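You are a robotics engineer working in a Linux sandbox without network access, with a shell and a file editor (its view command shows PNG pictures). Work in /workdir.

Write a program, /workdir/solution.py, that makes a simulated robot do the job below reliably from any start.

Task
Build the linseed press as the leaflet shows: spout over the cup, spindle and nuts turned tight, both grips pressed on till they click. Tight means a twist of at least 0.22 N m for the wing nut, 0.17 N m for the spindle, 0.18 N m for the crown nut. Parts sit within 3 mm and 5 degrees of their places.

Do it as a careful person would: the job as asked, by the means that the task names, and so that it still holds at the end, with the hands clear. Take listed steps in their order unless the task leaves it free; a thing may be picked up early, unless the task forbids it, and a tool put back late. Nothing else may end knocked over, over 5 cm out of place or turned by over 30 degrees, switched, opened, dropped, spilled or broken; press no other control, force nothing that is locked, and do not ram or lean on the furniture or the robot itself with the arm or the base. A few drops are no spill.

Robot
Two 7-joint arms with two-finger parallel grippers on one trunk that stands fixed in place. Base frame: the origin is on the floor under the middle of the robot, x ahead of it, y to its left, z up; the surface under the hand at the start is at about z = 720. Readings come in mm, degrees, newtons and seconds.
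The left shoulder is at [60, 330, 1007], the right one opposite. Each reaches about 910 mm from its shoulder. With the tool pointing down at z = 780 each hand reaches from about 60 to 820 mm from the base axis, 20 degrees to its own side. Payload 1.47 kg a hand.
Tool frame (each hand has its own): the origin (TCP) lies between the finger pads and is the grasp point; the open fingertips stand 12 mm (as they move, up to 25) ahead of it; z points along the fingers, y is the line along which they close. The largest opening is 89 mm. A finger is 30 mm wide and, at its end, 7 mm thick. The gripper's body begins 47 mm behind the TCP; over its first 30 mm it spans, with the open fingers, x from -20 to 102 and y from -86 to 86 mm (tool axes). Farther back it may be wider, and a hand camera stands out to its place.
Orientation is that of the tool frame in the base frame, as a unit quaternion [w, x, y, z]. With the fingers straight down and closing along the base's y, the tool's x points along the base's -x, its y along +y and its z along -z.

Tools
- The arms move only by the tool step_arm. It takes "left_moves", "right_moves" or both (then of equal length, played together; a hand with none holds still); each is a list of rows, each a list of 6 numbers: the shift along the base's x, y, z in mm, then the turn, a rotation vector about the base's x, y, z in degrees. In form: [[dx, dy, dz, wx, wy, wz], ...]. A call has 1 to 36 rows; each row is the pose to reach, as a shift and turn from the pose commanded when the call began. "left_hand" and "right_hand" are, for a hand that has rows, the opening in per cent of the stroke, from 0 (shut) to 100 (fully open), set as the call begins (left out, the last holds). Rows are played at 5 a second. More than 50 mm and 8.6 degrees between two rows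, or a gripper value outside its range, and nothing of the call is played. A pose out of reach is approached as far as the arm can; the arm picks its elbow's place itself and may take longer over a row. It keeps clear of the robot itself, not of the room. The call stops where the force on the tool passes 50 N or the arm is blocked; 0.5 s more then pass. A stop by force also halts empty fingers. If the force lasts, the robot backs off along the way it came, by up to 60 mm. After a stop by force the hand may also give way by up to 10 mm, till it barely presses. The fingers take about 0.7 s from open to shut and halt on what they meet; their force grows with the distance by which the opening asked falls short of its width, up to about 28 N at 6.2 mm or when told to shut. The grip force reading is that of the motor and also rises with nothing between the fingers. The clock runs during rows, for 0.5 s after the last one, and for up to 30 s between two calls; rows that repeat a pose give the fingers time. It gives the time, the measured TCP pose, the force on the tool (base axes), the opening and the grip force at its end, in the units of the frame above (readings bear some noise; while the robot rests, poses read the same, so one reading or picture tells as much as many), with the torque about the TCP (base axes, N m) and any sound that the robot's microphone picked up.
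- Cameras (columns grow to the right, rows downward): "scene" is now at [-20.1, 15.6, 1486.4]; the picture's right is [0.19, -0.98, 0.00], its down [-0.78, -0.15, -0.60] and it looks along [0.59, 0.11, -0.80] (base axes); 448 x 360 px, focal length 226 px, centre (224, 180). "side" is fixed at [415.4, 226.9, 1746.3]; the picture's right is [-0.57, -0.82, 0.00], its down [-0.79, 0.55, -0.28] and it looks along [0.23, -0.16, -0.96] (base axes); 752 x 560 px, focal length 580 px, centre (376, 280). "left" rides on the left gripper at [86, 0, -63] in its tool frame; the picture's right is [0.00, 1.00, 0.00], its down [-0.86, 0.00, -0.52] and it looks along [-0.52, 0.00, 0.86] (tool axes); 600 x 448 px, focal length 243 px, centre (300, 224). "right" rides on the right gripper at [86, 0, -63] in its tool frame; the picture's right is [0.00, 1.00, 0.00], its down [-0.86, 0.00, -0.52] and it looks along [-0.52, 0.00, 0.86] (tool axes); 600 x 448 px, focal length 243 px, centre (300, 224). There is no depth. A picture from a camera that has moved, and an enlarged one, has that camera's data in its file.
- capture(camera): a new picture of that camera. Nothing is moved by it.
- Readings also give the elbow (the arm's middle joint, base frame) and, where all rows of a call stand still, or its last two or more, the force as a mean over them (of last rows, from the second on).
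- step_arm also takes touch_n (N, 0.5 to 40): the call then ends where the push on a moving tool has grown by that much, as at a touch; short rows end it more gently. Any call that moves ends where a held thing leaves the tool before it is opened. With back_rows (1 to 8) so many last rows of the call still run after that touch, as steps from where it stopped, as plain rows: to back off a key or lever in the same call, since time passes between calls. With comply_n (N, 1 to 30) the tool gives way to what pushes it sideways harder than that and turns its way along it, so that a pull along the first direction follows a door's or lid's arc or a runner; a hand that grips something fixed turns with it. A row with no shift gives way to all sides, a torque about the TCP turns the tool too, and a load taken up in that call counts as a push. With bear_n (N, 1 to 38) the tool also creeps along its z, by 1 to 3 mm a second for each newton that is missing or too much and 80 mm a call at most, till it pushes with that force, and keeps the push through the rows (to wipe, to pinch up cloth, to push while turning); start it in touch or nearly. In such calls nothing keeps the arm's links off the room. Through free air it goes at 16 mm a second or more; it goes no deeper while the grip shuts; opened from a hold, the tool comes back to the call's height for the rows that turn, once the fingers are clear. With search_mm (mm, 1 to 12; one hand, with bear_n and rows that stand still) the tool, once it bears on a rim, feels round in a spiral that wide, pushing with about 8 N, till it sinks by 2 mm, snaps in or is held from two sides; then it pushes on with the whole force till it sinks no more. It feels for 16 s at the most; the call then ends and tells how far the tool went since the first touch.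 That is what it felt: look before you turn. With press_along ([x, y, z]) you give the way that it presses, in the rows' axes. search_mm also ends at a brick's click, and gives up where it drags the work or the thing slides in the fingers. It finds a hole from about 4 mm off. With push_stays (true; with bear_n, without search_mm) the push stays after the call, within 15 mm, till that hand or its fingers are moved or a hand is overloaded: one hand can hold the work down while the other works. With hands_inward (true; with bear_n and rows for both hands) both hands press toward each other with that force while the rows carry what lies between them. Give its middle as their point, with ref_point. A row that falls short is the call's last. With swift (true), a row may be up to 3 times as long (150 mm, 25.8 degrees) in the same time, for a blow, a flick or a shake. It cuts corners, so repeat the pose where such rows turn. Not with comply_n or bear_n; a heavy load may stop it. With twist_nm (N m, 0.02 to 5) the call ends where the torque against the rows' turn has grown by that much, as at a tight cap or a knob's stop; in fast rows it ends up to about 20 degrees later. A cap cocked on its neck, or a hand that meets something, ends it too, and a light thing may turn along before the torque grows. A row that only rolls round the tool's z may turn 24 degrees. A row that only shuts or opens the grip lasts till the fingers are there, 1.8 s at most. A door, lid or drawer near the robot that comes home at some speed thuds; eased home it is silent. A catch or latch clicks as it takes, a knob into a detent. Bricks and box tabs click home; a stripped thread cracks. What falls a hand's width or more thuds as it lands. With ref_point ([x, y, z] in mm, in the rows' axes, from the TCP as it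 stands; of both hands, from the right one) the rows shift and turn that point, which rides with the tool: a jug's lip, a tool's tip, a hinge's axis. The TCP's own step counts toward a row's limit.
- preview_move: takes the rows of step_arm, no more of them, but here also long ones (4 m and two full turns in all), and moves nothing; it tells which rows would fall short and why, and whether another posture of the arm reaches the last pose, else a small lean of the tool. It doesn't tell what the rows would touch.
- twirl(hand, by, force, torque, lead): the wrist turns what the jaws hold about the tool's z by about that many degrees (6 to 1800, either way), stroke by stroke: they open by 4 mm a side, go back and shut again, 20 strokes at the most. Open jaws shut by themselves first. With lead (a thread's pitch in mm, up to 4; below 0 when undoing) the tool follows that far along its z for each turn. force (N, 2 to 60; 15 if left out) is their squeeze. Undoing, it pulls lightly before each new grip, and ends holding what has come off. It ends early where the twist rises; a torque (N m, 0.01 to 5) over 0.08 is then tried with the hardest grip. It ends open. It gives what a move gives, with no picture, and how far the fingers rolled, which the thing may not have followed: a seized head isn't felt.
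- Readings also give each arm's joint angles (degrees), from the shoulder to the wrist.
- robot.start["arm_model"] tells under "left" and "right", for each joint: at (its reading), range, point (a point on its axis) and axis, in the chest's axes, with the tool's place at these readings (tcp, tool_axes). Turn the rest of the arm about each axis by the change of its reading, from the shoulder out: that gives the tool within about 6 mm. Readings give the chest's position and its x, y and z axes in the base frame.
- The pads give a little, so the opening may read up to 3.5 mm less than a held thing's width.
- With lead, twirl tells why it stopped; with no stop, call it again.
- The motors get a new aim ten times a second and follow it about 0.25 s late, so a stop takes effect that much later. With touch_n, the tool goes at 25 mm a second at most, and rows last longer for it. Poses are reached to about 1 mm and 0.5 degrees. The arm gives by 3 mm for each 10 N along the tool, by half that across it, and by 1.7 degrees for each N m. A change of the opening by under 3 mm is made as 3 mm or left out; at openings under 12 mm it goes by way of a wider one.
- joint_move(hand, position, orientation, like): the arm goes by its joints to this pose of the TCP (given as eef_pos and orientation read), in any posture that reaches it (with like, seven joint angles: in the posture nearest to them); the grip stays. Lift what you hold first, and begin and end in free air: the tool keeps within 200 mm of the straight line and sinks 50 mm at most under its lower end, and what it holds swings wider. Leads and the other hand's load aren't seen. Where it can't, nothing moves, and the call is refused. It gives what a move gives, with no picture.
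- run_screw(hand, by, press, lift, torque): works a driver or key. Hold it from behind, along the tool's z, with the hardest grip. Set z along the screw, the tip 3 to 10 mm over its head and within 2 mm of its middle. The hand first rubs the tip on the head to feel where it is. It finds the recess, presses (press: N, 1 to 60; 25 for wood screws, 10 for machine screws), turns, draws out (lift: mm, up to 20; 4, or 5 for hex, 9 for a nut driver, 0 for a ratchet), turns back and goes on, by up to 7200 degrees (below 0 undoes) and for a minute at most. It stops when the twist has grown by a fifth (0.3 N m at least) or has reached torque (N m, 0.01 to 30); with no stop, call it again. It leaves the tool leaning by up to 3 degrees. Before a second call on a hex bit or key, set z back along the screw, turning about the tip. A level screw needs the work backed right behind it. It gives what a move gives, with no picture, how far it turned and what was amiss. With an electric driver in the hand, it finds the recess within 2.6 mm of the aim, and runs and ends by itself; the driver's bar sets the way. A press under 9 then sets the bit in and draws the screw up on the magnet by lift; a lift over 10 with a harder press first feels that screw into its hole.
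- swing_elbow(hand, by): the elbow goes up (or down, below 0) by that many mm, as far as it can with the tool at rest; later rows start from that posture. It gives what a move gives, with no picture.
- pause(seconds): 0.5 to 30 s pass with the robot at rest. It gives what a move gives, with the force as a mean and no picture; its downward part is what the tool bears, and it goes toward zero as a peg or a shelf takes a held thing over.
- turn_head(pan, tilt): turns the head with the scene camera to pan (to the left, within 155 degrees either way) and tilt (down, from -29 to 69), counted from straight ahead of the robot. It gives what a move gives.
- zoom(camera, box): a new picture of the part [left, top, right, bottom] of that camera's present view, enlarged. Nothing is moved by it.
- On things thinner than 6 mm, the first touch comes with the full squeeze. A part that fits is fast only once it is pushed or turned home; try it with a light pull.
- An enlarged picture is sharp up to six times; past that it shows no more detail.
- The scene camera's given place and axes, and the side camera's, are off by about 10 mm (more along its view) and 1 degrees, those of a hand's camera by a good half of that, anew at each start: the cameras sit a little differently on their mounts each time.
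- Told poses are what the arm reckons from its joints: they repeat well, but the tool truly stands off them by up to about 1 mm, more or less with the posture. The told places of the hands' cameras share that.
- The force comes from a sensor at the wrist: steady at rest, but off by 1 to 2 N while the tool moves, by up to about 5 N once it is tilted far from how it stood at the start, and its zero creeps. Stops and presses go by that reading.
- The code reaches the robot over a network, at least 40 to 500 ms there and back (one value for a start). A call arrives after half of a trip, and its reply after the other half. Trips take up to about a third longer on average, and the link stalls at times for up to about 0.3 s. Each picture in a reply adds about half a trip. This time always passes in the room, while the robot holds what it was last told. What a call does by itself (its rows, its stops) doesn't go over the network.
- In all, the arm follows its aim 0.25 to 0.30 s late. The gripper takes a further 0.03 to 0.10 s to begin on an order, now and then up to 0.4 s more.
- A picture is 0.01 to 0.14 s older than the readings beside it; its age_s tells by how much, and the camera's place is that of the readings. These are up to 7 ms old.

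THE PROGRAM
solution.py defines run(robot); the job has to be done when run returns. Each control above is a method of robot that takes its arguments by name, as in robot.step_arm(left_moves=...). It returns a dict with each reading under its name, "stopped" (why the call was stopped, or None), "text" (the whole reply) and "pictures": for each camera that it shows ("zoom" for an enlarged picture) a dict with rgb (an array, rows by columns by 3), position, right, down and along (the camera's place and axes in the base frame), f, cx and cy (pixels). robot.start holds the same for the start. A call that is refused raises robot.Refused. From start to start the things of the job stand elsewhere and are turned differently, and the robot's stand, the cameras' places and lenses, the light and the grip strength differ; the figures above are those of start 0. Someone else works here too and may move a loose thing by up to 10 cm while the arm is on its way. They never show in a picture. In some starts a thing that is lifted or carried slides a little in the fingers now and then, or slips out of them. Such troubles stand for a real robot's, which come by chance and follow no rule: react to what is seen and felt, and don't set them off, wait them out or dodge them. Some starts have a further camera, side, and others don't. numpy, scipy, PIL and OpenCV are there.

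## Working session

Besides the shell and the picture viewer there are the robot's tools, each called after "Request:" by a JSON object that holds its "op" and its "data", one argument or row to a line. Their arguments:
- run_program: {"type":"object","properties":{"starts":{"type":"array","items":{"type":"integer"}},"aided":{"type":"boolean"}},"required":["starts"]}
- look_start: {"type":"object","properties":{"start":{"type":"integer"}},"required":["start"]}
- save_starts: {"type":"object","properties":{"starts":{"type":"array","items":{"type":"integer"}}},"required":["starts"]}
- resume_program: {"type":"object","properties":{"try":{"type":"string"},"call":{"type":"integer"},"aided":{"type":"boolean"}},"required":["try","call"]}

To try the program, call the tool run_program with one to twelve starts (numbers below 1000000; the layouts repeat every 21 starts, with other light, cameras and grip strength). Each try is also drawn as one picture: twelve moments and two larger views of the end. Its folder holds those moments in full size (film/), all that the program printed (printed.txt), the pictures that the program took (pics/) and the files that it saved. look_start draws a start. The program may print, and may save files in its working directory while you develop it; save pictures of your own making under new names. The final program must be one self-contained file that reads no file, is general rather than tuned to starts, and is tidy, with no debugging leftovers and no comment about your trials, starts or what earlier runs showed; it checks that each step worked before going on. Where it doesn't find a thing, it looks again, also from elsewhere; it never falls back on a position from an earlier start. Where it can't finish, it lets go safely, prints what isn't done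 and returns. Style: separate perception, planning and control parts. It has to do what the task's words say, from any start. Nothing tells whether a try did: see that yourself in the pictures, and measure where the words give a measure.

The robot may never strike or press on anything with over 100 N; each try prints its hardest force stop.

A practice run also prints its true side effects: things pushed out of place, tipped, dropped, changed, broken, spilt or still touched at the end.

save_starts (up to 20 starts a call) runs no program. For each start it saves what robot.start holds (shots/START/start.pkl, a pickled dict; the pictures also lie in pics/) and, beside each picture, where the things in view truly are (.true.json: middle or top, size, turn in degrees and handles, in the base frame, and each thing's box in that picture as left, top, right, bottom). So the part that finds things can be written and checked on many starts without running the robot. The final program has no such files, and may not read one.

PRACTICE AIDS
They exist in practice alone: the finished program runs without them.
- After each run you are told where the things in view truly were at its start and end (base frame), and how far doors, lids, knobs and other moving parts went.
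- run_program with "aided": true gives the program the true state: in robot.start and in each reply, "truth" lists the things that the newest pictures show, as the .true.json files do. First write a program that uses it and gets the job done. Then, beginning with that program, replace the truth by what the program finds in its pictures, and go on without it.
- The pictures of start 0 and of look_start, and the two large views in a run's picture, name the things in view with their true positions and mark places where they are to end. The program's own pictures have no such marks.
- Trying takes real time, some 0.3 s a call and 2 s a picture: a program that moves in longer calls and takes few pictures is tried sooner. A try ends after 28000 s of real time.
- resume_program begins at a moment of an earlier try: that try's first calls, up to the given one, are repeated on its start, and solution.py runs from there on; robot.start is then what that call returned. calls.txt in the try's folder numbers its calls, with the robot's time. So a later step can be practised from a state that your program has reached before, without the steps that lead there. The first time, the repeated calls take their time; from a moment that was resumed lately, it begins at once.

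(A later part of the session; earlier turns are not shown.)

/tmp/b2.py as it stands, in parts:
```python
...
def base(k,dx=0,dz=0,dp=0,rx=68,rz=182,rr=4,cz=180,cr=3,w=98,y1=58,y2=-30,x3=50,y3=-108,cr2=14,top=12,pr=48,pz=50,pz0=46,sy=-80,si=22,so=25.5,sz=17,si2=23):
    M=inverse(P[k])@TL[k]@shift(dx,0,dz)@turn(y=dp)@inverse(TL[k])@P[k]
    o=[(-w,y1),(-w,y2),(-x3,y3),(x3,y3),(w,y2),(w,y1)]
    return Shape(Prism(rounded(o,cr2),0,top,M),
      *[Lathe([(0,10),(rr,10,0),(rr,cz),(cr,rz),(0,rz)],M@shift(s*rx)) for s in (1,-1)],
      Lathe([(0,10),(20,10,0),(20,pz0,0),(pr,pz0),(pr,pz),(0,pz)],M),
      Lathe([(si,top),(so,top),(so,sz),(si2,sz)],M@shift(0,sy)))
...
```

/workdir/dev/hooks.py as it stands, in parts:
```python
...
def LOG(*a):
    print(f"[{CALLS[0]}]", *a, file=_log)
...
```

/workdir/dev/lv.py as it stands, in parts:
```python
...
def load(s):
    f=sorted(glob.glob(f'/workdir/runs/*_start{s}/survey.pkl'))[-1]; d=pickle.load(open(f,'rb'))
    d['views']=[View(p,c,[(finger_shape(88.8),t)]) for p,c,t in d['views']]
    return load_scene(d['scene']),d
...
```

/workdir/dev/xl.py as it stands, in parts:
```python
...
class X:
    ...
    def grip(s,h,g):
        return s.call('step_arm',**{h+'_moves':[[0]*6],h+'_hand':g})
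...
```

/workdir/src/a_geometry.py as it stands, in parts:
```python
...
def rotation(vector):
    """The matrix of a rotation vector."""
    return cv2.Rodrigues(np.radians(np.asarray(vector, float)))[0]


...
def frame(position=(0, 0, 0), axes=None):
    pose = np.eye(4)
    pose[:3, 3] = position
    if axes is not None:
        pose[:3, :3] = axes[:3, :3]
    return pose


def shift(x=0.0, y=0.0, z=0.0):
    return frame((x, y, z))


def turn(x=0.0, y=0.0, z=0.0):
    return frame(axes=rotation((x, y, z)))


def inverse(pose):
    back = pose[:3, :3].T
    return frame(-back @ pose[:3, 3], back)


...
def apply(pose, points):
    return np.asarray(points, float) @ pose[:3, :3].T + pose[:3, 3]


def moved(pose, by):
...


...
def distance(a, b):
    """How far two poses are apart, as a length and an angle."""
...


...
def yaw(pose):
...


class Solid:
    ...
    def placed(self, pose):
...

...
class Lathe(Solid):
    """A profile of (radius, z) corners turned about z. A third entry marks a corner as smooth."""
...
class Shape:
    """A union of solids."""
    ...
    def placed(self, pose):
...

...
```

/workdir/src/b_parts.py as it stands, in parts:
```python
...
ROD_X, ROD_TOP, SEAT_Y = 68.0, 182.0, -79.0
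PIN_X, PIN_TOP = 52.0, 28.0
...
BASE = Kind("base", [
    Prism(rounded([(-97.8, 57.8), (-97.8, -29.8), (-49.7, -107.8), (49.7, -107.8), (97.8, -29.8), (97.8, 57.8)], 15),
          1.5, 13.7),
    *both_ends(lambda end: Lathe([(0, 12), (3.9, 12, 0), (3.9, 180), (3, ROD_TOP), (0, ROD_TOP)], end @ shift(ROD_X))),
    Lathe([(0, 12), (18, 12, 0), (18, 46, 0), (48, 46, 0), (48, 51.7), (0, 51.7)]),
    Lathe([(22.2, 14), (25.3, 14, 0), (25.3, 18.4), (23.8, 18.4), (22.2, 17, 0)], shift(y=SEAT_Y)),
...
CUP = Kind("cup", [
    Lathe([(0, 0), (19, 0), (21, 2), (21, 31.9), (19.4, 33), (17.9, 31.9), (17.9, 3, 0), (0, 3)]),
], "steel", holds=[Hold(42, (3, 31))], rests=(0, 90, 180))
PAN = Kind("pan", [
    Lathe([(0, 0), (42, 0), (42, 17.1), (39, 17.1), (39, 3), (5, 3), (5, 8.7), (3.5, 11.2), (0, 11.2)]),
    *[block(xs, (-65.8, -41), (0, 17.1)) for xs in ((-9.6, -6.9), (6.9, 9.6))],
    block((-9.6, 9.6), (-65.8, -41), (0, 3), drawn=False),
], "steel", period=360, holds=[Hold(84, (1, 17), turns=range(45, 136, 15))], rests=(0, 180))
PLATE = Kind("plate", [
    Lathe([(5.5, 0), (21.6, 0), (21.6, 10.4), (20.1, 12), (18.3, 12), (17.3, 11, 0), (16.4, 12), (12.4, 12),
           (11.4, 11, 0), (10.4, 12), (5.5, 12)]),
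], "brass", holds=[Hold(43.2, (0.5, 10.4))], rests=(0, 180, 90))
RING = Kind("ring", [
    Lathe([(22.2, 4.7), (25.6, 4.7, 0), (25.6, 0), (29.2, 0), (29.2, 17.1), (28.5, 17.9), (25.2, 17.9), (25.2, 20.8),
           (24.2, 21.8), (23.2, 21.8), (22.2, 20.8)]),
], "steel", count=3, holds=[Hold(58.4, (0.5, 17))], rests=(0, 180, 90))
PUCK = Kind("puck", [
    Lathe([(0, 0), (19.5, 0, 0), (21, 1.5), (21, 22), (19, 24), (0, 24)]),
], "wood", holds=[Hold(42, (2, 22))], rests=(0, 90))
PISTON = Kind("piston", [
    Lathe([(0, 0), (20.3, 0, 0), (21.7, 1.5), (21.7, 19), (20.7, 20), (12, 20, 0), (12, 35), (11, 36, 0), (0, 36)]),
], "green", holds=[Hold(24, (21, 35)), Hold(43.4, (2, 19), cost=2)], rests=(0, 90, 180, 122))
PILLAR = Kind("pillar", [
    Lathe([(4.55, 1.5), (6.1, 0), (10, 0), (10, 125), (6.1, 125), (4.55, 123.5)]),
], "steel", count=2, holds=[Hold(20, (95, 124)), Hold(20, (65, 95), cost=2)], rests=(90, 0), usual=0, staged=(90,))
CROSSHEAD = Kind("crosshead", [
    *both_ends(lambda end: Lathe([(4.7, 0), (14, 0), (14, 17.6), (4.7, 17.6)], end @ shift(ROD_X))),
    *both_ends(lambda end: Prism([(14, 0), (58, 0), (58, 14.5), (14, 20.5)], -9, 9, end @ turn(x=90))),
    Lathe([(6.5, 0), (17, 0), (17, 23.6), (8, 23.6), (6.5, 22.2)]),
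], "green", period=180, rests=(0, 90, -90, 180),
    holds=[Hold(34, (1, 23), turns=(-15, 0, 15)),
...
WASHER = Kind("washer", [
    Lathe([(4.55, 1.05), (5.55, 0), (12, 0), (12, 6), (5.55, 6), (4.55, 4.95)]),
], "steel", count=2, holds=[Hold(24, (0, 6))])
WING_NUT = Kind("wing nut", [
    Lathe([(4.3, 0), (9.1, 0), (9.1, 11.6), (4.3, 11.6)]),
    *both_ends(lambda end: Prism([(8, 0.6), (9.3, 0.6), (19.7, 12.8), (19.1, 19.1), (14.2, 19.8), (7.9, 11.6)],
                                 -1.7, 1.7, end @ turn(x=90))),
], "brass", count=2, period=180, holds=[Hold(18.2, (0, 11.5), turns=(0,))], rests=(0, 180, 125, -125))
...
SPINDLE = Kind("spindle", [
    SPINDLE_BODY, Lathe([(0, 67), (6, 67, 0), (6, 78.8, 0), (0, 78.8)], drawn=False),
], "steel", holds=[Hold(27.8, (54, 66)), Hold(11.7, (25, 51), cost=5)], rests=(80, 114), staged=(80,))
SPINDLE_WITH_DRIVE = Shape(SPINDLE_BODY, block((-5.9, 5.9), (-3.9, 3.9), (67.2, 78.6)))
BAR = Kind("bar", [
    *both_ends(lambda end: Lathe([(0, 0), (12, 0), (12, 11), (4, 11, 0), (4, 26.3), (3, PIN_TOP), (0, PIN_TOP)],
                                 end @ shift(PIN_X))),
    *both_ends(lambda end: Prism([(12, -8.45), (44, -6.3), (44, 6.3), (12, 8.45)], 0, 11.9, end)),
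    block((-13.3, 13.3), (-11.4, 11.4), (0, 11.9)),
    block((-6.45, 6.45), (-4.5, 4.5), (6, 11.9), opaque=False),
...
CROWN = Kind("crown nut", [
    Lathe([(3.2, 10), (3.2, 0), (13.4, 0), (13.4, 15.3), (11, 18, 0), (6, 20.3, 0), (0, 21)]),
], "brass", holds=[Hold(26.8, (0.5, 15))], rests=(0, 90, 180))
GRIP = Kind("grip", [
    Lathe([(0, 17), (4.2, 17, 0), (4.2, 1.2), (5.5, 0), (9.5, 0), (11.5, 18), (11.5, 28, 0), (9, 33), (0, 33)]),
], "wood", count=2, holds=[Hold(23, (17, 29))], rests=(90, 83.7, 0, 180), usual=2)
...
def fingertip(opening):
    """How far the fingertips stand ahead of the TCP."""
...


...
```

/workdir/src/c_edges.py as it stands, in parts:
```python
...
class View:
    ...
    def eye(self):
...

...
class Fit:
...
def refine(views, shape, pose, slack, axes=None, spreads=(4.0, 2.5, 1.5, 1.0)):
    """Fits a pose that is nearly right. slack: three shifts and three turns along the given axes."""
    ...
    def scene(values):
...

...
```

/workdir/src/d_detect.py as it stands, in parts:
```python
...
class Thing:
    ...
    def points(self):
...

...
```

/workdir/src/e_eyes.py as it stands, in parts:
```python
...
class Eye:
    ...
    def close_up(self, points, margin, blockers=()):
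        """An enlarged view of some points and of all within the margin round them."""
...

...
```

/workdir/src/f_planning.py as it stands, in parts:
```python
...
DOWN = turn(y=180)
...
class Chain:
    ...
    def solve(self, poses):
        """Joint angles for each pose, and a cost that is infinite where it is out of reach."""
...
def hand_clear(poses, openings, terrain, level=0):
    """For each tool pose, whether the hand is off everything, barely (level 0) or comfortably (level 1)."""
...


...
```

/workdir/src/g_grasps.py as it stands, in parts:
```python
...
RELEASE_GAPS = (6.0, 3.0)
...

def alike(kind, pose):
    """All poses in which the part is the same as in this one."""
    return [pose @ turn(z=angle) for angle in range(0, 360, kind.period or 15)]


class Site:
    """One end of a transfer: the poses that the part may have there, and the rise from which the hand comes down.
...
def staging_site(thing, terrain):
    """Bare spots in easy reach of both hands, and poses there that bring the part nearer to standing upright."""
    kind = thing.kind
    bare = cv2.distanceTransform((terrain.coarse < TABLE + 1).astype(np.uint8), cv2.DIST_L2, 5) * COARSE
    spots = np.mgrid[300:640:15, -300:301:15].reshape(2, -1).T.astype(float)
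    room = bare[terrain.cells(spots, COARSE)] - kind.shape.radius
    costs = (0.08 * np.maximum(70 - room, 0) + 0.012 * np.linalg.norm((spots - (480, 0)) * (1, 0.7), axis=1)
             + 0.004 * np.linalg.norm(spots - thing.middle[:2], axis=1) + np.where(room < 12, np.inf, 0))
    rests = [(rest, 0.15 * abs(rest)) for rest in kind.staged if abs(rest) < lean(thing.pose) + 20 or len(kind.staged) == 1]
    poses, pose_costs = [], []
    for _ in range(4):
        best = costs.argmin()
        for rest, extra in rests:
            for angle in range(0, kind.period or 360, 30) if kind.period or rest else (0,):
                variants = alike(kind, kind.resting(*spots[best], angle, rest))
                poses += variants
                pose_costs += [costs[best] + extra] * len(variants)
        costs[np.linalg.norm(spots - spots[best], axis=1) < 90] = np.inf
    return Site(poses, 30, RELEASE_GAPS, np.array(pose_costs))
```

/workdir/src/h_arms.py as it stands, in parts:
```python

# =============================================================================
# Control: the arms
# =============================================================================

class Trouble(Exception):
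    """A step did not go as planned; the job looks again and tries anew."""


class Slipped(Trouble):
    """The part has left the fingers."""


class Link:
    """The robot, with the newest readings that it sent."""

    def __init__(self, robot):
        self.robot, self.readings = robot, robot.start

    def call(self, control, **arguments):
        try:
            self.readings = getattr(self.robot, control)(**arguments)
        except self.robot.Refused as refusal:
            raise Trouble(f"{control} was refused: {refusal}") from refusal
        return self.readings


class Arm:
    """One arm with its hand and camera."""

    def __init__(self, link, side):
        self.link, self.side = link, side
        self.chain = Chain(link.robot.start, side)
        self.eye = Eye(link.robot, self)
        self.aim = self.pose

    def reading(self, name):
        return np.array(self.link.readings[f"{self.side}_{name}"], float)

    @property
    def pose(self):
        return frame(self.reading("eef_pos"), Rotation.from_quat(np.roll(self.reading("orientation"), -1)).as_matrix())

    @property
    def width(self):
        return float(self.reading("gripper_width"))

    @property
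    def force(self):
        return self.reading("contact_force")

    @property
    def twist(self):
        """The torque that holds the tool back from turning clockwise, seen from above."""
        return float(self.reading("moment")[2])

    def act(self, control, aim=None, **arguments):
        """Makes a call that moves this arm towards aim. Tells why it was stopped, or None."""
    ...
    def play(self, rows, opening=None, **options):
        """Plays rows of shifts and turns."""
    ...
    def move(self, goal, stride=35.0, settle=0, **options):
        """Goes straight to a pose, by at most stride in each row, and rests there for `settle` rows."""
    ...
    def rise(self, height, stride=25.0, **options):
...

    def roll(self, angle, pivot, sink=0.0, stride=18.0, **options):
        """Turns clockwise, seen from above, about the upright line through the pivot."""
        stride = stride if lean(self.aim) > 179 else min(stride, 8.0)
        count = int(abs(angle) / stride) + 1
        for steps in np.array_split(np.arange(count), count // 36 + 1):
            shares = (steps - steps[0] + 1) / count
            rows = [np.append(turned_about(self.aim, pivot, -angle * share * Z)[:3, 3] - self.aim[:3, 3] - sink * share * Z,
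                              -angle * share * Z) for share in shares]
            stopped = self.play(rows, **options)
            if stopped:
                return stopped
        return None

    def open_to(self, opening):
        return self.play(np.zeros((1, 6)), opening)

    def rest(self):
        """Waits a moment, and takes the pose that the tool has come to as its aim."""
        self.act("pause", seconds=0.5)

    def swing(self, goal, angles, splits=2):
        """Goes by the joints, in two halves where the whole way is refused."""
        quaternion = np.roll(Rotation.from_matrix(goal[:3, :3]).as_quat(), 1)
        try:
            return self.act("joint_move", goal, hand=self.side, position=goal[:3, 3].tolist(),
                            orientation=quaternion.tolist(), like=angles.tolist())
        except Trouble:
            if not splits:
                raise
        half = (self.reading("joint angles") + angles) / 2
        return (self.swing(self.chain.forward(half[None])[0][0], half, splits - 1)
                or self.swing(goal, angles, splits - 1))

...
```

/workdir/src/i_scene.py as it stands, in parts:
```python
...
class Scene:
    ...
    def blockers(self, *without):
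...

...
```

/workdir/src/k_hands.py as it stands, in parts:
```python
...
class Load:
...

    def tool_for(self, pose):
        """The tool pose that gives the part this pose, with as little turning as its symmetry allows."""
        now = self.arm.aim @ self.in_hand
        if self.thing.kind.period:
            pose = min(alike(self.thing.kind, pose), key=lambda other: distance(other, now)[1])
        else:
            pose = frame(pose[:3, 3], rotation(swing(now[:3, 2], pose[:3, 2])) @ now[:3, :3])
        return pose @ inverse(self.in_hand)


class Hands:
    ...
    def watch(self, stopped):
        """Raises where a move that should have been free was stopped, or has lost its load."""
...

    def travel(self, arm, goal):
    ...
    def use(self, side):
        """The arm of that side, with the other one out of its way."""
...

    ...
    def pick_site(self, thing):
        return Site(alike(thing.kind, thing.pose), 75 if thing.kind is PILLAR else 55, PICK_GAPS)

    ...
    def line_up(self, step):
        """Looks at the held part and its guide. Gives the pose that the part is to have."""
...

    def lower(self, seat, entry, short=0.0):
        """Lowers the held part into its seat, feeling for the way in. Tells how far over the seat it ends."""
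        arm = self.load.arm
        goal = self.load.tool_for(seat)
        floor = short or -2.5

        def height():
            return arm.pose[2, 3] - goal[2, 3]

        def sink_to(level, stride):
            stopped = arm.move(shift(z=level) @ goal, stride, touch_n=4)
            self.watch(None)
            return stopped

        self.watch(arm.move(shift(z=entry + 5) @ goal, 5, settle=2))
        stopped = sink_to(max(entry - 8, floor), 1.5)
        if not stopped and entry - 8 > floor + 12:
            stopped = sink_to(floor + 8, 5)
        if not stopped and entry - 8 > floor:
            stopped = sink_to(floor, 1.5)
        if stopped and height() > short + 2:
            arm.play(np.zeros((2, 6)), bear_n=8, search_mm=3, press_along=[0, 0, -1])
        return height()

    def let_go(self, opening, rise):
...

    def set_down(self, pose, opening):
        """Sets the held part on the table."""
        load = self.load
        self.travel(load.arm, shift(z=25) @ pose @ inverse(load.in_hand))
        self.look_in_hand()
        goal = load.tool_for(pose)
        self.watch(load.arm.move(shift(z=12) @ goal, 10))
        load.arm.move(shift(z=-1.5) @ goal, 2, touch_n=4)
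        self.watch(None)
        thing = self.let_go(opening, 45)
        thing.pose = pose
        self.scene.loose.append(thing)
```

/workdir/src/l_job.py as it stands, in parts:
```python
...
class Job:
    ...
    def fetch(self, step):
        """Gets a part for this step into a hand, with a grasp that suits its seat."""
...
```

View /tmp/m.png

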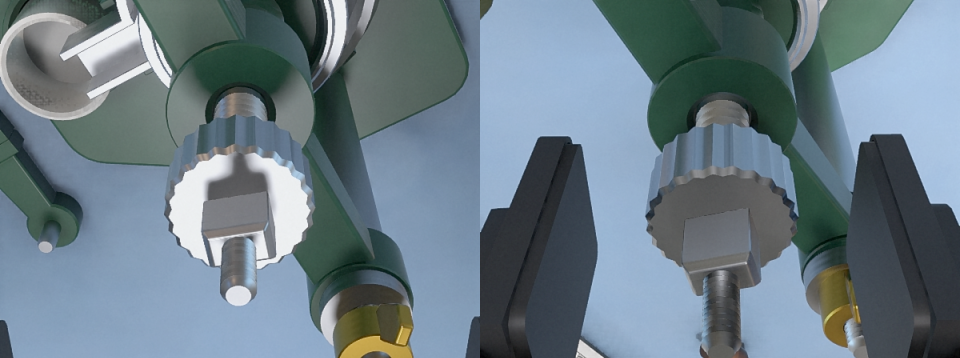

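```bash
cd /workdir && grep -h -i "thud\|sound" runs/013_start0/log.txt | cut -c1-600 | head -3; python3 - <<'EOF'
p='/workdir/src/j_steps.py'
open(p,'w').write('''

# =============================================================================
# Planning: the leaflet
# =============================================================================

HOVER = 20.0  # mm between a part and its guide while the hand looks at both
ROD = Shape(Lathe([(0, 120), (3.9, 120, 0), (3.9, 180), (3, ROD_TOP), (0, ROD_TOP)]))
RODS = Shape(*[solid for x in (-ROD_X, ROD_X) for solid in ROD.placed(shift(x))])

# travel: from where the thread first bears to the seat. enough: the twist that the task asks for.
# aim: the twist to go for. stroke and opening: how the fingers get round the part for a new grip.
Thread = collections.namedtuple("Thread", "travel enough aim stroke opening")


class Step:
    """One part to fit.

    guide is the shape that leads it in; that stands at place in the frame of the part of step `on`,
    or of the base. seat is the part's pose in the guide's frame; the two first meet `entry` over it.
    The hand brings the part down to `short` over its seat; from there it drops, or is screwed or pressed.
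    """

    def __init__(self, kind, guide, seat, entry, on=None, place=np.eye(4), short=0.0, thread=None, snaps=False):
        self.kind, self.guide, self.seat, self.entry, self.on, self.place = kind, guide, seat, entry, on, place
        self.short, self.thread, self.snaps = thread.travel if thread else short, thread, snaps
        self.period = 0 if thread else kind.period

    def carrier(self, scene):
        return scene.base if self.on is None else scene.built[self.on]

    def guide_pose(self, scene):
        return self.carrier(scene).pose @ self.place

    def site(self, scene):
        return Site(alike(self.period, self.guide_pose(scene) @ self.seat), self.entry + HOVER - self.short, RELEASE_GAPS,
                    steepest=61.0, short=self.short)


ROD_PLACES = [shift(x) for x in (-ROD_X, ROD_X)]
STEPS = [
    Step(CUP, BASE.shape, shift(0, SEAT_Y, 13.7), 5),
    Step(PAN, BASE.shape, shift(z=51.7), 6, short=2),
    Step(PLATE, PAN.shape, shift(z=3), 14, on=1, short=3),
    Step(RING, PLATE.shape, shift(), 14, on=2, short=4.5),
    Step(PUCK, RING.shape, shift(z=12), 10, on=3),
    Step(RING, RING.shape, shift(z=17.9), 18, on=3),
    Step(RING, RING.shape, shift(z=17.9), 4, on=5),
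    Step(PISTON, RING.shape, shift(z=0.2), 22, on=6),
    *[Step(PILLAR, ROD, shift(z=13.7), ROD_TOP - 13.7, place=place) for place in ROD_PLACES],
    Step(CROSSHEAD, RODS, shift(z=138.7), ROD_TOP - 138.7),
    *[Step(WASHER, ROD, shift(z=156.3), ROD_TOP - 156.3, place=place) for place in ROD_PLACES],
    *[Step(WING_NUT, ROD, shift(z=162.6), ROD_TOP - 162.6, place=place, thread=Thread(8, 0.22, 0.5, 180, 50))
      for place in ROD_PLACES],
    Step(SPINDLE, CROSSHEAD.shape, shift(z=-10.5), 34, on=10, thread=Thread(10, 0.17, 0.33, 280, 40)),
    Step(BAR, SPINDLE_WITH_DRIVE, shift(z=67.2), 24.3, on=15),
    Step(CROWN, SPINDLE_WITH_DRIVE, shift(z=79.1), 12.4, on=15, thread=Thread(8, 0.18, 0.33, 280, 40)),
    *[Step(GRIP, BAR.shape, shift(x, 0, 11), PIN_TOP - 11, on=16, short=6, snaps=True) for x in (-PIN_X, PIN_X)],
]
''')
p='/workdir/src/g_grasps.py'; s=open(p).read()
s=s.replace('''def alike(kind, pose):
    """All poses in which the part is the same as in this one."""
    return [pose @ turn(z=angle) for angle in range(0, 360, kind.period or 15)]''','''def alike(period, pose):
    """All poses in which a part with that period is the same as in this one."""
    return [pose @ turn(z=angle) for angle in range(0, 360, period or 15)]''')
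s=s.replace('alike(kind, kind.resting','alike(kind.period, kind.resting')
open(p,'w').write(s)
p='/workdir/src/k_hands.py'; s=open(p).read()
s=s.replace('''    def tool_for(self, pose):
        """The tool pose that gives the part this pose, with as little turning as its symmetry allows."""
        now = self.arm.aim @ self.in_hand
        if self.thing.kind.period:
            pose = min(alike(self.thing.kind, pose), key''','''    def tool_for(self, pose, period):
        """The tool pose that gives the part this pose, with as little turning as the period allows."""
        now = self.arm.aim @ self.in_hand
        if period:
            pose = min(alike(period, pose), key''')
s=s.replace('alike(thing.kind, thing.pose)','alike(thing.kind.period, thing.pose)')
s=s.replace('load.tool_for(pose)','load.tool_for(pose, load.thing.kind.period)')
s=s.replace('''    def lower(self, seat, entry, short=0.0):''','''    def lower(self, step, seat):''')
s=s.replace('''        arm = self.load.arm
        goal = self.load.tool_for(seat)
        floor = short or -2.5
''','''        arm, entry, short = self.load.arm, step.entry, step.short
        goal = self.load.tool_for(seat, step.period)
        floor = short if short and not step.thread and not step.snaps else -2.5
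''')
s+='''
    def stand_over(self, thing, height, opening, rise=50.0):
        """Brings a hand upright over a part of the press, for the fingertips to come down to that height in it.

        Gives the arm and the tool pose for that.
        """
        terrain, options = self.scene.terrain(without=thing), []
        poses = np.array([frame(apply(thing.pose, height * Z) + fingertip(opening) * Z, turn(z=yaw(thing.pose) + angle) @ DOWN)
                          for angle in range(0, 360, 15)])
        for arm in self.arms.values():
            costs = arm.chain.solve(poses)[1] + arm.chain.solve(shift(z=rise) @ poses)[1]
            costs += np.where(hand_clear(poses, (opening,), terrain), 0, np.inf) + 0.003 * distance(arm.aim, poses[0])[0]
            options.append((costs.min(), arm.side, poses[costs.argmin()]))
        cost, side, goal = min(options, key=lambda option: option[0])
        if not np.isfinite(cost):
            raise Trouble(f"no hand can get over the {thing.kind.name}")
        arm = self.use(side)
        self.travel(arm, shift(z=rise) @ goal)
        arm.open_to(opening)
        return arm, goal

    def new_grip(self, arm, thread, back):
        """Opens the fingers, turns them back round the part and shuts them again."""
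        level = arm.pose[2, 3]
        arm.open_to(thread.opening)
        arm.aim = arm.pose
        self.watch(arm.roll(-back, sink=arm.aim[2, 3] - level))
        arm.open_to(0)

    def tighten(self, arm, thread):
        """Turns on in small steps while the twist rises. Tells the twist that two readings bore out."""
        if arm.roll_left < 80:
            self.new_grip(arm, thread, 180)
        twists = [0.0]
        while len(twists) < 20 and min(twists[-2:]) < thread.aim and (len(twists) < 8 or max(twists) > 0.14):
            self.watch(arm.roll(3))
            twists.append(arm.twist)
        return sorted(twists)[-2]

    def screw(self, arm, thread):
        """Turns the part between the fingers down its thread, stroke by stroke, until it is tight."""
        stroke = arm.roll_left
        for _ in range(24):
            if arm.roll(stroke, stride=14, bear_n=3, twist_nm=0.2):
                twist = self.tighten(arm, thread)
                if twist > 1.25 * thread.enough:
                    return twist
            back = thread.stroke if thread.stroke == 180 else thread.stroke - arm.roll_left
            self.new_grip(arm, thread, back if arm.roll_left < 100 else 0)
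            stroke = arm.roll_left
        raise Trouble("the thread does not come tight")
'''
open(p,'w').write(s)
p='/workdir/src/h_arms.py'; s=open(p).read()
a=s.index('    def roll('); b=s.index('    def open_to(')
s=s[:a]+'''    @property
    def roll_left(self):
        """How far the wrist can still turn clockwise, seen from above, with some to spare."""
        return float(self.reading("joint angles")[6]) + 140

    def roll(self, angle, sink=0.0, stride=18.0, **options):
        """Turns clockwise, seen from above, about the tool's own axis."""
        count = int(abs(angle) / stride) + 1
        return self.play(np.outer(np.arange(1, count + 1) / count, [0, 0, -sink, *(angle * self.aim[:3, 2])]), **options)

'''+s[b:]
a=s.index('    def rest('); b=s.index('    def swing(')
s=s[:a]+s[b:]
open(p,'w').write(s)
EOF
cat > dev/w3.py <<'EOF'
def hover(step):
    plan = job.fetch(step)
    arm = hands.load.arm
    hands.travel(arm, shift(z=step.entry + HOVER) @ plan.target @ inverse(hands.load.in_hand))
    return arm, plan, hands.line_up(step)
for step in STEPS[13:15]:
    arm, plan, seat = hover(step)
    LOG('height', hands.lower(step, seat))
    thing = hands.load.thing; hands.load = None
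    LOG('twist', hands.screw(arm, step.thread))
    thing.pose = frame(seat[:3,3], turn(z=yaw(arm.pose))); scene.built.append(thing)
    arm.open_to(50); arm.rise(40)
step = STEPS[15]
arm, plan, seat = hover(step)
LOG('height', hands.lower(step, seat))
t = hands.let_go(plan.release_opening, 40); t.pose = shift(z=10) @ seat; scene.built.append(t)
arm, goal = hands.stand_over(t, 56, 50)
view = arm.eye.close_up(t.points[::20], 12, scene.blockers(t))
fit = refine([view], SPINDLE.shape, t.pose, (2,2,2,2,2,0))
goal = moved(goal, apply(fit.pose, 60*Z) - apply(t.pose, 60*Z))
arm.move(goal, 5, settle=1, touch_n=5); arm.open_to(0)
LOG('twist', hands.screw(arm, step.thread))
arm.open_to(50); arm.rise(40, settle=1); t.pose = seat
view = arm.eye.close_up(t.points[::20], 6, scene.blockers(t))
fit = refine([view], SPINDLE.shape, t.pose, (2,2,2,1,1,0))
DRIVE = Shape(Lathe([(0,78),(2.9,78),(2.9,91.5),(0,91.5)], drawn=False), SPINDLE_WITH_DRIVE.solids[1])
fits = [refine([view], DRIVE, fit.pose @ turn(z=a), (.5,.5,.5,0,0,8)) for a in range(0,180,15)]
t.pose = frame(fit.pose[:3,3], turn(z=yaw(max(fits, key=lambda f: f.score).pose)))
LOG('yaw', yaw(t.pose))
step = STEPS[16]
arm, plan, seat = hover(step)
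LOG('height', hands.lower(step, seat))
t = hands.let_go(plan.release_opening, 40); t.pose = seat; scene.built.append(t)
view = arm.eye.close_up(t.points[::20], 6, scene.blockers(t))
fit = refine([view], BAR.shape, t.pose, (2,2,2,2,2,2))
step = STEPS[17]
arm, plan, seat = hover(step)
step.short = 13
LOG('height', hands.lower(step, seat))
arm.eye.close_up(apply(arm.pose, [(0,0,25)]), 35)
EOF
./mk '{"resume":"014_start5/ck_325.pkl","script":"w3.py"}'
```

```text
[94] 112.2 joint_move l  {'position': [628.5, 36.3, 952.8]} -> [631.0, 95.3, 961.7] F [-0.7, -1.1, -0.3] M [0.07, -0.11, 0.01] w 0.0 q [22, 30, 0, 76, 0, 74, 10] STOP stopped (left hand): the held thing left the tool; the commanded pose is now the measured one heard: thud | stopped (left hand): the held thing left the tool; the commanded pose is now the measured one
```

Request:
{"op": "resume_program", "data": {
  "try": "014_start5",
  "call": 325,
  "aided": true
}}

```text
start 5: the program ran to its end; ended at 792 s after 97 calls; force stops 0; side effects: none; picture: runs/022_start5/film.png
truly, at the start (base frame, mm): press base middle [569.0, 43.0, 811.0], turned -91.0 degrees; catch cup middle [450.0, 272.0, 736.0], turned -147.0 degrees; drip pan middle [741.0, 189.0, 729.0], turned 174.0 degrees; drain plate middle [700.0, 390.0, 726.0], turned -176.0 degrees; cage ring middle [326.0, 230.0, 731.0], turned 92.0 degrees; cage ring middle [614.0, 244.0, 731.0], turned 67.0 degrees; cage ring middle [665.0, 467.0, 731.0], turned 167.0 degrees; linseed puck middle [517.0, 191.0, 732.0], turned 81.0 degrees; press piston middle [379.0, -215.0, 738.0], turned 125.0 degrees; crosshead middle [594.0, -212.0, 732.0], turned -50.0 degrees; pillar middle [710.0, -129.0, 794.0], turned -82.0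 degrees; thick washer middle [648.0, -107.0, 723.0], turned 63.0 degrees; pillar middle [727.0, -247.0, 794.0], turned -82.0 degrees; thick washer middle [447.0, -99.0, 723.0], turned 20.0 degrees; turning bar middle [451.0, 26.0, 734.0], turned 90.0 degrees; wing nut middle [459.0, -199.0, 730.0], turned 141.0 degrees
truly, at the end (base frame, mm): press base middle [569.0, 43.0, 811.0], turned -91.0 degrees; catch cup middle [515.0, 44.0, 751.0], turned -149.0 degrees; drip pan middle [582.0, 43.0, 781.0], turned -91.0 degrees; cage ring middle [594.0, 44.0, 787.0], turned 49.0 degrees; cage ring middle [594.0, 44.0, 823.0], turned 36.0 degrees; cage ring middle [594.0, 44.0, 805.0], turned 89.0 degrees; press piston middle [594.0, 44.0, 830.0], turned 155.0 degrees; crosshead middle [593.0, 43.0, 872.0], turned 89.0 degrees; pillar middle [595.0, 110.0, 797.0], turned -49.0 degrees; pillar middle [591.0, -25.0, 797.0], turned -46.0 degrees; thick washer middle [595.0, 110.0, 881.0], turned 139.0 degrees; turning bar middle [451.0, 26.0, 734.0], turned 90.0 degrees; wing nut middle [525.0, 164.0, 729.0], turned -68.0 degrees; spindle middle [436.0, -147.0, 732.0], turned -125.0 degrees; crown nut middle [392.0, 38.0, 729.0], turned -100.0 degrees; wooden grip middle [771.0, 307.0, 731.0], turned -85.0 degrees
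e "solution.py", line 1655, in watch
    raise Slipped("the part slipped out of the fingers")
<run_path>.Slipped: the part slipped out of the fingers

built 14 calls 422 cpu 2
```

```bash
cd /workdir && ./lg 022_start5 326 | grep -v "_hand'" | grep -v " s . 1x\| J \| s . [0-9]*x\[[-0-9. ]*\] ->" | cut -c1-200
```

```text
[326] PLAN wing nut 0.1s ('left' 6.2 'lean' 0 0 'tcp' array([0.  0.  29.55]) 'from' array([558.68 334.95 719.31]) 'to' array([596.17 110.68 883.9]) 34.2 30.2)
[326] PLAN wing nut 0.1s ('left' 4.6 'lean' 0 0 'tcp' array([0.  0.  25.55]) 'from' array([460.75 -198.84 720.09]) 'to' array([596.17 110.68 883.9]) 34.2 30.2)
[333] FIT look_at locate wing nut 0.80 n=364 at [458.96 -199.69 721.53] d [-1.79 -0.85 1.43] w [0. 0. -1.29]
[335] 612.6 s l 9x[-0. 0. -40.] {'touch_n': 5} -> [458.9 -199.6 745.4] F [-0.2 0.0 -0.1] w 33.5 
[341] FIT look_in_hand sight_in_hand wing nut 0.72 n=479 at [595.31 111.33 922.79] d [-0.67 0.22 0.09] w [0.54 0.67 -0.16]
[342] FIT look_at_press refine base 0.87 n=370 at [593.39 42.63 720.55] d [-1.3 -0.03 -0.75] w [0. 0. -0.09]
[343] FIT line_up refine guide 0.83 n=157 at [595.62 110.53 721.29] d [0.64 -0.08 0.74] w [0. 0. -0.]
[345] 628.9 s l 9x[-0. -0. -13.] {'touch_n': 4} -> [596.1 110.4 920.8] F [-0.2 -0.2 -0.3] w 17.6 
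[346] 630.4 s l 2x[-0. -0. -5.9] {'touch_n': 4} -> [595.6 110.4 917.0] F [-0.3 -0.1 0.1] w 17.6 [22 23 0 95 0 61 6] STOP in row 2 (left hand): touch; the commanded pose now lies on the row's line as f
[346] height 7.584848511032874
[347] 633.4 s l 11x[0. 0. -0. 1.07 -0.74 -145.79] {'bear_n': 3 'twist_nm': 0.2} -> [594.7 110.4 916.4] F [-5.8 1.3 2.8] w 17.6 
[351] 643.2 s l 13x[0. 0. -0. -0.19 -1.11 -178.7] {'bear_n': 3 'twist_nm': 0.2} -> [594.5 110.3 915.1] F [-5.9 2.6 2.8] w 17.6 
[355] 653.1 s l 13x[0. 0. -0. -0.71 -0.12 -180.8] {'bear_n': 3 'twist_nm': 0.2} -> [594.5 110.2 912.9] F [-6.0 1.5 4.8] w 17.6 
[359] 662.9 s l 13x[0. 0. -0. 0.41 -0.3 -180.4] {'bear_n': 3 'twist_nm': 0.2} -> [594.9 110.4 910.7] F [-3.2 0.9 1.8] w 17.6 
[363] 672.3 s l 13x[0. 0. -0. -0.3 -0.41 -180.2] {'bear_n': 3 'twist_nm': 0.2} -> [594.4 110.1 909.2] F [-6.4 1.4 3.9] w 17.6 
[367] 682.5 s l 13x[0. 0. -0. 0. 0. -180.2] {'bear_n': 3 'twist_nm': 0.2} -> [594.1 110.1 909.4] F [-4.9 0.6 2.5] w 17.6 
[371] 694.6 s l 13x[0. 0. -0. -0.36 -0.05 -180.4] {'bear_n': 3 'twist_nm': 0.2} -> [594.2 110.2 909.0] F [-5.5 0.4 2.4] w 17.6 
[375] 705.5 s l 13x[0. 0. -0. 0. 0. -180.1] {'bear_n': 3 'twist_nm': 0.2} -> [594.3 110.3 909.1] F [-5.6 0.6 3.4] M [-0.02 0.13 0.09] w 17.6 
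[379] 715.6 s l 13x[0. 0. -0. -0.35 -0.05 -179.7] {'bear_n': 3 'twist_nm': 0.2} -> [594.0 110.4 909.0] F [-5.8 1.1 3.6] w 17.6 
[383] 725.7 s l 13x[0. 0. -0. 0.3 0.41 -180.4] {'bear_n': 3 'twist_nm': 0.2} -> [594.1 110.1 909.0] F [-5.7 1.9 3.2] w 17.6 
[387] 736.1 s l 13x[0. 0. -0. -0.41 0.3 -180.4] {'bear_n': 3 'twist_nm': 0.2} -> [593.7 110.2 909.0] F [-5.5 1.7 4.0] w 17.6 
[391] 746.6 s l 13x[0. 0. -0. -0.76 0.25 -179.5] {'bear_n': 3 'twist_nm': 0.2} -> [594.5 110.2 909.3] F [-4.8 0.9 2.7] w 17.6 
[395] 754.6 s l 13x[0. 0. -0. -0.41 0.3 -180.2] {'bear_n': 3 'twist_nm': 0.2} -> [595.9 110.1 909.0] F [-0.5 0.8 0.1] w 17.6 [15 24 9 95 -4 62 1] STOP in row 5 (left hand): the torque grew by the amou
[410] twist 0.51
[412] PLAN wing nut 0.1s ('left' 6.2 'lean' 0 0 'tcp' array([0.  0.  29.55]) 'from' array([558.68 334.95 719.31]) 'to' array([591.81 -25.35 883.15]) 34.2 30.2)
[416] FIT look_at locate wing nut 0.80 n=366 at [557.55 335.1 721.17] d [-1.13 0.15 1.86] w [0. 0. 0.12]
[418] 784.9 s l 10x[-0. 0. -40.] {'touch_n': 5} -> [557.4 335.3 749.9] F [-0.5 0.1 -0.1] w 34.5 
[422] TROUBLE the part slipped out of the fingers
[422] Traceback (most recent call last):
 File "solution.py" line 2009 in run
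 if CFG.get('script'): exec(open('/workdir/dev/' + CFG['script']).read() dict(globals() job=job hands=job.hands scene=job.scene robot=spy))
 ~~~~^^^^^^^^^^^^^^^^^^^^^^^^^^^^^^^^^^^^^^^^^^^^^^^^^^^^^^^^^^^^^^^^^^^^^^^^^^^^^^^^^^^^^^^^^^^^^^^^^^^^^^^^^^^^^^^^^^^^^
 File "<string>" line 7 in <module>
 File "<string>" line 4 in hover
 File "solution.py" line 1667 in travel
 self.watch(arm.swing(last angles))
 ~~~~~~~~~~^^^^^^^^^^^^^^^^^^^^^^^^^
 File "solution.py" line 1655 in watch
 raise Slipped("the part slipped out of the fingers")
<run_path>.Slipped: the part slipped out of the fingers
```

```bash
cd /workdir && ./lg 022_start5 346 359 | cut -c1-170; ./lg 022_start5 395 423 | cut -c1-200 | grep -v Traceback | head -34
```

```text
[346] 630.4 s l 2x[-0. -0. -5.9] {'touch_n': 4} -> [595.6 110.4 917.0] F [-0.3 -0.1 0.1] w 17.6 [22 23 0 95 0 61 6] STOP in row 2 (left hand): touch; the commanded pose n
[346] height 7.584848511032874
[347] 633.4 s l 11x[0. 0. -0. 1.07 -0.74 -145.79] {'bear_n': 3 'twist_nm': 0.2} -> [594.7 110.4 916.4] F [-5.8 1.3 2.8] w 17.6 
[348] 635.3 s l 1x[0. 0. 0.] {'left_hand': 56.3} -> [594.7 110.5 916.4] F [-0.3 -0.1 -0.1] w 50.1 
[349] 638.3 s l 11x[0. 0. -0. 0.19 1.12 180.] -> [596.2 111.5 915.6] F [-0.1 -0.1 -0.1] w 50.1 
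[350] 639.7 s l 1x[0. 0. 0.] {'left_hand': 0.0} -> [596.1 111.1 915.7] F [-1.5 1.8 0.0] w 17.6 
[351] 643.2 s l 13x[0. 0. -0. -0.19 -1.11 -178.7] {'bear_n': 3 'twist_nm': 0.2} -> [594.5 110.3 915.1] F [-5.9 2.6 2.8] w 17.6 
[352] 645.0 s l 1x[0. 0. 0.] {'left_hand': 56.3} -> [594.5 110.4 915.1] F [-0.2 0.0 -0.2] w 50.1 
[353] 648.2 s l 11x[0. 0. -0. 0.71 0.12 180.] -> [595.7 110.3 913.9] F [-0.3 -0.2 -0.2] w 50.1 
[354] 649.6 s l 1x[0. 0. 0.] {'left_hand': 0.0} -> [596.0 110.7 913.6] F [-0.7 0.8 -0.2] w 17.6 
[355] 653.1 s l 13x[0. 0. -0. -0.71 -0.12 -180.8] {'bear_n': 3 'twist_nm': 0.2} -> [594.5 110.2 912.9] F [-6.0 1.5 4.8] w 17.6 
[356] 654.9 s l 1x[0. 0. 0.] {'left_hand': 56.3} -> [594.4 110.2 912.9] F [-0.3 -0.1 -0.1] w 50.1 
[357] 658.0 s l 11x[0. 0. -0. -0.41 0.3 180.] -> [595.6 110.4 911.3] F [-0.3 -0.3 -0.2] w 50.1 
[358] 659.4 s l 1x[0. 0. 0.] {'left_hand': 0.0} -> [595.5 110.7 911.3] F [-0.9 0.4 -0.2] w 17.6 
[359] 662.9 s l 13x[0. 0. -0. 0.41 -0.3 -180.4] {'bear_n': 3 'twist_nm': 0.2} -> [594.9 110.4 910.7] F [-3.2 0.9 1.8] w 17.6 
 File "solution.py" line 2009 in run
 if CFG.get('script'): exec(open('/workdir/dev/' + CFG['script']).read() dict(globals() job=job hands=job.hands scene=job.scene robot=spy))
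 ~~~~^^^^^^^^^^^^^^^^^^^^^^^^^^^^^^^^^^^^^^^^^^^^^^^^^^^^^^^^^^^^^^^^^^^^^^^^^^^^^^^^^^^^^^^^^^^^^^^^^^^^^^^^^^^^^^^^^^^^^
 File "<string>" line 7 in <module>
 File "<string>" line 4 in hover
 File "solution.py" line 1667 in travel
 self.watch(arm.swing(last angles))
 ~~~~~~~~~~^^^^^^^^^^^^^^^^^^^^^^^^^
 File "solution.py" line 1655 in watch
 raise Slipped("the part slipped out of the fingers")
<run_path>.Slipped: the part slipped out of the fingers

[395] 754.6 s l 13x[0. 0. -0. -0.41 0.3 -180.2] {'bear_n': 3 'twist_nm': 0.2} -> [595.9 110.1 909.0] F [-0.5 0.8 0.1] w 17.6 [15 24 9 95 -4 62 1] STOP in row 5 (left hand): the torque grew by the amou
[396] 755.6 s l 1x[0. 0. -0. -0.01 0.02 -3.] -> [596.1 110.0 909.0] F [-0.4 -0.2 -0.4] M [0.0 -0.06 0.21] w 17.6 
[397] 756.6 s l 1x[0. 0. -0. -0.01 0.02 -3.] -> [596.1 109.9 909.0] F [-0.5 -0.2 -0.2] M [-0.13 -0.05 0.24] w 17.9 
[398] 757.7 s l 1x[0. 0. -0. -0.01 0.02 -3.] -> [596.1 109.8 909.0] F [-0.8 -0.7 -0.3] M [0.0 -0.1 0.26] w 18.5 
[399] 758.7 s l 1x[0. 0. -0. -0.01 0.02 -3.] -> [596.1 109.8 909.0] F [-0.4 -0.3 -0.2] M [0.02 -0.08 0.25] w 18.5 
[400] 759.7 s l 1x[0. 0. -0. -0.01 0.02 -3.] -> [596.2 109.7 909.1] F [-0.7 -0.4 -0.2] M [0.02 -0.12 0.2] w 18.9 
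[401] 760.7 s l 1x[0. 0. -0. -0.01 0.02 -3.] -> [596.1 109.6 909.1] F [-0.5 -0.5 -0.3] M [0.01 -0.04 0.2] w 18.9 
[402] 761.8 s l 1x[0. 0. -0. -0.01 0.02 -3.] -> [596.1 109.6 909.1] F [-0.9 -0.4 -0.3] M [0.01 -0.1 0.19] w 18.9 
[403] 762.9 s l 1x[0. 0. -0. -0.01 0.02 -3.] -> [596.0 109.5 909.1] F [-0.5 -0.1 -0.2] M [-0.01 -0.04 0.17] w 18.9 
[404] 763.9 s l 1x[0. 0. -0. -0.01 0.02 -3.] -> [596.0 109.6 909.1] F [-1.2 -0.1 -0.1] M [0.0 -0.1 0.18] w 18.9 
[405] 765.0 s l 1x[0. 0. -0. -0.01 0.02 -3.] -> [596.0 109.7 909.2] F [-3.3 0.4 0.7] M [-0.03 -0.01 0.33] w 19.2 
[406] 766.0 s l 1x[0. 0. -0. -0.01 0.02 -3.] -> [596.0 109.8 909.2] F [-4.3 0.6 0.7] M [-0.14 -0.07 0.37] w 19.2 
[407] 767.0 s l 1x[0. 0. -0. -0.01 0.02 -3.] -> [596.0 109.8 909.2] F [-4.1 0.4 0.5] M [-0.05 -0.02 0.39] w 19.2 
[408] 768.0 s l 1x[0. 0. -0. -0.01 0.02 -3.] -> [595.9 109.8 909.2] F [-2.8 -0.7 -0.1] M [-0.05 0.13 0.45] w 19.2 
[409] 769.1 s l 1x[0. 0. -0. -0.01 0.02 -3.] -> [595.9 109.8 909.2] F [-2.6 -1.1 -0.3] M [0.0 0.28 0.51] w 19.6 
[410] 770.1 s l 1x[0. 0. -0. -0.01 0.02 -3.] -> [595.8 109.7 909.2] F [-5.9 0.5 0.9] M [-0.24 -0.12 0.56] w 19.6 
[410] twist 0.51
[411] 771.3 s l 1x[0. 0. 0.] {'left_hand': 56.3} -> [596.7 109.7 909.6] F [-0.6 -0.4 0.1] w 50.4 
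[412] 772.7 s l 2x[0. 0. 40.] -> [595.9 109.7 949.7] F [-0.6 -0.3 -0.1] w 50.4 
[412] PLAN wing nut 0.1s ('left' 6.2 'lean' 0 0 'tcp' array([0.  0.  29.55]) 'from' array([558.68 334.95 719.31]) 'to' array([591.81 -25.35 883.15]) 34.2 30.2)
[413] 774.3 s l 1x[0. 0. 0.] {'left_hand': 100.0} -> [596.2 109.8 949.5] F [-0.6 -0.1 -0.2] w 88.4 
[414] 777.8 J l {'position': [558.7 334.9 893.9]} -> [558.7 335.4 893.9] F [-0.5 -0.3 -0.3] w 88.4 [4 10 -4 117 1 53 80] 
[415] 779.9 s l 6x[0. 0. -90.] -> [558.4 335.1 804.1] F [-0.5 -0.4 -0.4] w 88.4 
[416] FIT look_at locate wing nut 0.80 n=366 at [557.55 335.1 721.17] d [-1.13 0.15 1.86] w [0. 0. 0.12]
[417] 782.0 s l 1x[-1.13 0.15 -14.31 0. 0. 0.12] {'left_hand': 38.5} -> [557.5 335.1 789.8] F [-0.6 0.0 -0.3] w 34.5 
[418] 784.9 s l 10x[-0. 0. -40.] {'touch_n': 5} -> [557.4 335.3 749.9] F [-0.5 0.1 -0.1] w 34.5 
[419] 786.1 s l 1x[0. 0. 0.] {'left_hand': 0.0} -> [557.4 335.3 750.0] F [-0.5 0.0 0.0] w 17.6 
[420] 788.1 s l 6x[0. 0. 55.] -> [557.8 335.3 804.8] F [-0.7 -0.2 -0.8] w 17.6 
[421] 790.0 s l 5x[0. 0. 150.] -> [557.0 335.3 954.6] F [-0.6 0.0 -1.2] w 17.6 
[422] 792.0 J l {'position': [591.9 -25.5 954.6]} -> [615.4 140.8 963.1] F [0.0 -1.4 -0.5] M [0.16 -0.02 -0.02] w 0.0 [19 23 0 87 0 70 36] STOP (left hand): the held thing left the tool; heard: thud
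[422] TROUBLE the part slipped out of the fingers
 File "solution.py" line 2009 in run
 if CFG.get('script'): exec(open('/workdir/dev/' + CFG['script']).read() dict(globals() job=job hands=job.hands scene=job.scene robot=spy))
 ~~~~^^^^^^^^^^^^^^^^^^^^^^^^^^^^^^^^^^^^^^^^^^^^^^^^^^^^^^^^^^^^^^^^^^^^^^^^^^^^^^^^^^^^^^^^^^^^^^^^^^^^^^^^^^^^^^^^^^^^^
```

```bash
cd /workdir && python3 - <<'EOF'
p='/workdir/src/k_hands.py'; s=open(p).read()
a=s.index('    def new_grip(')
s=s[:a]+'''    def new_grip(self, arm, thread, centre):
        """Opens the fingers, turns them back round the part, and shuts them upright with the TCP at centre."""
        arm.open_to(thread.opening)
        self.watch(arm.roll(-thread.stroke if thread.stroke == 180 else arm.roll_left - thread.stroke))
        arm.aim = arm.pose
        upright = frame(centre, rotation(swing(arm.aim[:3, 2], -Z)) @ arm.aim[:3, :3])
        self.watch(arm.move(upright, settle=1))
        arm.open_to(0)

    def tighten(self, arm, thread):
        """Turns on in small steps while the twist rises. Tells the twist that two readings bore out."""
        twists = [0.0]
        while len(twists) < 22 and min(twists[-2:]) < thread.aim and (len(twists) < 8 or max(twists) > 0.14):
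            self.watch(arm.roll(3))
            twists.append(arm.twist)
        return sorted(twists)[-2]

    def screw(self, arm, thread):
        """Turns the part between the fingers down its thread, stroke by stroke, until it is tight."""
        centre, turned = arm.pose[:3, 3], 0.0
        while turned * thread.pitch < 360 * (thread.travel + 5):
            stroke, before = max(arm.roll_left, 10), arm.roll_left
            push = dict(sink=thread.pitch * stroke / 360) if turned else dict(bear_n=3)
            stopped = arm.roll(stroke, stride=14, twist_nm=0.2, **push)
            turned += max(before - arm.roll_left, 20)
            centre = np.append(arm.pose[:2, 3], centre[2] - thread.pitch * (before - arm.roll_left) / 360)
            if stopped and arm.roll_left < 70:
                self.new_grip(arm, thread, centre)
            if stopped and self.tighten(arm, thread) > 1.25 * thread.enough:
                return
            if arm.roll_left < 110:
                self.new_grip(arm, thread, centre)
        raise Trouble("the thread does not come tight")
'''
open(p,'w').write(s)
p='/workdir/src/j_steps.py'; s=open(p).read()
s=s.replace('"travel enough aim','"pitch travel enough aim').replace('Thread(8, 0.22','Thread(1.5, 8, 0.22').replace('Thread(10, 0.17','Thread(1.7, 10, 0.17').replace('Thread(8, 0.18','Thread(1.5, 8, 0.18')
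open(p,'w').write(s)
EOF
./mk '{"resume":"014_start5/ck_325.pkl","script":"w3.py"}'
```

```text
(no output)
```

Request:
{"op": "resume_program", "data": {
  "try": "014_start5",
  "call": 325,
  "aided": true
}}

```text
start 5: the program ran to its end; ended at 1180 s after 311 calls; force stops 0; side effects: lp crown is still touched; picture: runs/023_start5/film.png
truly, at the start (base frame, mm): press base middle [569.0, 43.0, 811.0], turned -91.0 degrees; catch cup middle [450.0, 272.0, 736.0], turned -147.0 degrees; drip pan middle [741.0, 189.0, 729.0], turned 174.0 degrees; drain plate middle [700.0, 390.0, 726.0], turned -176.0 degrees; cage ring middle [326.0, 230.0, 731.0], turned 92.0 degrees; cage ring middle [614.0, 244.0, 731.0], turned 67.0 degrees; cage ring middle [665.0, 467.0, 731.0], turned 167.0 degrees; linseed puck middle [517.0, 191.0, 732.0], turned 81.0 degrees; press piston middle [379.0, -215.0, 738.0], turned 125.0 degrees; crosshead middle [594.0, -212.0, 732.0], turned -50.0 degrees; pillar middle [710.0, -129.0, 794.0], turned -82.0 degrees; thick washer middle [648.0, -107.0, 723.0], turned 63.0 degrees; pillar middle [727.0, -247.0, 794.0], turned -82.0 degrees; thick washer middle [447.0, -99.0, 723.0], turned 20.0 degrees; turning bar middle [451.0, 26.0, 734.0], turned 90.0 degrees; wing nut middle [459.0, -199.0, 730.0], turned 141.0 degrees
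truly, at the end (base frame, mm): press base middle [569.0, 43.0, 811.0], turned -91.0 degrees; catch cup middle [515.0, 44.0, 751.0], turned -149.0 degrees; drip pan middle [582.0, 42.0, 781.0], turned -91.0 degrees; cage ring middle [594.0, 44.0, 787.0], turned 49.0 degrees; cage ring middle [594.0, 44.0, 823.0], turned 36.0 degrees; cage ring middle [594.0, 44.0, 805.0], turned 89.0 degrees; press piston middle [594.0, 44.0, 830.0], turned 155.0 degrees; crosshead middle [593.0, 42.0, 872.0], turned 89.0 degrees; pillar middle [595.0, 110.0, 797.0], turned -48.0 degrees; thick washer middle [591.0, -26.0, 881.0], turned 74.0 degrees; pillar middle [591.0, -26.0, 797.0], turned -46.0 degrees; thick washer middle [596.0, 111.0, 881.0], turned 47.0 degrees; turning bar middle [593.0, 43.0, 930.0], turned 159.0 degrees; wing nut middle [595.0, 111.0, 894.0], turned 138.0 degrees; wing nut middle [592.0, -25.0, 894.0], turned -58.0 degrees; spindle middle [593.0, 42.0, 895.0], turned 160.0 degrees
built 17 calls 636 cpu 5
```

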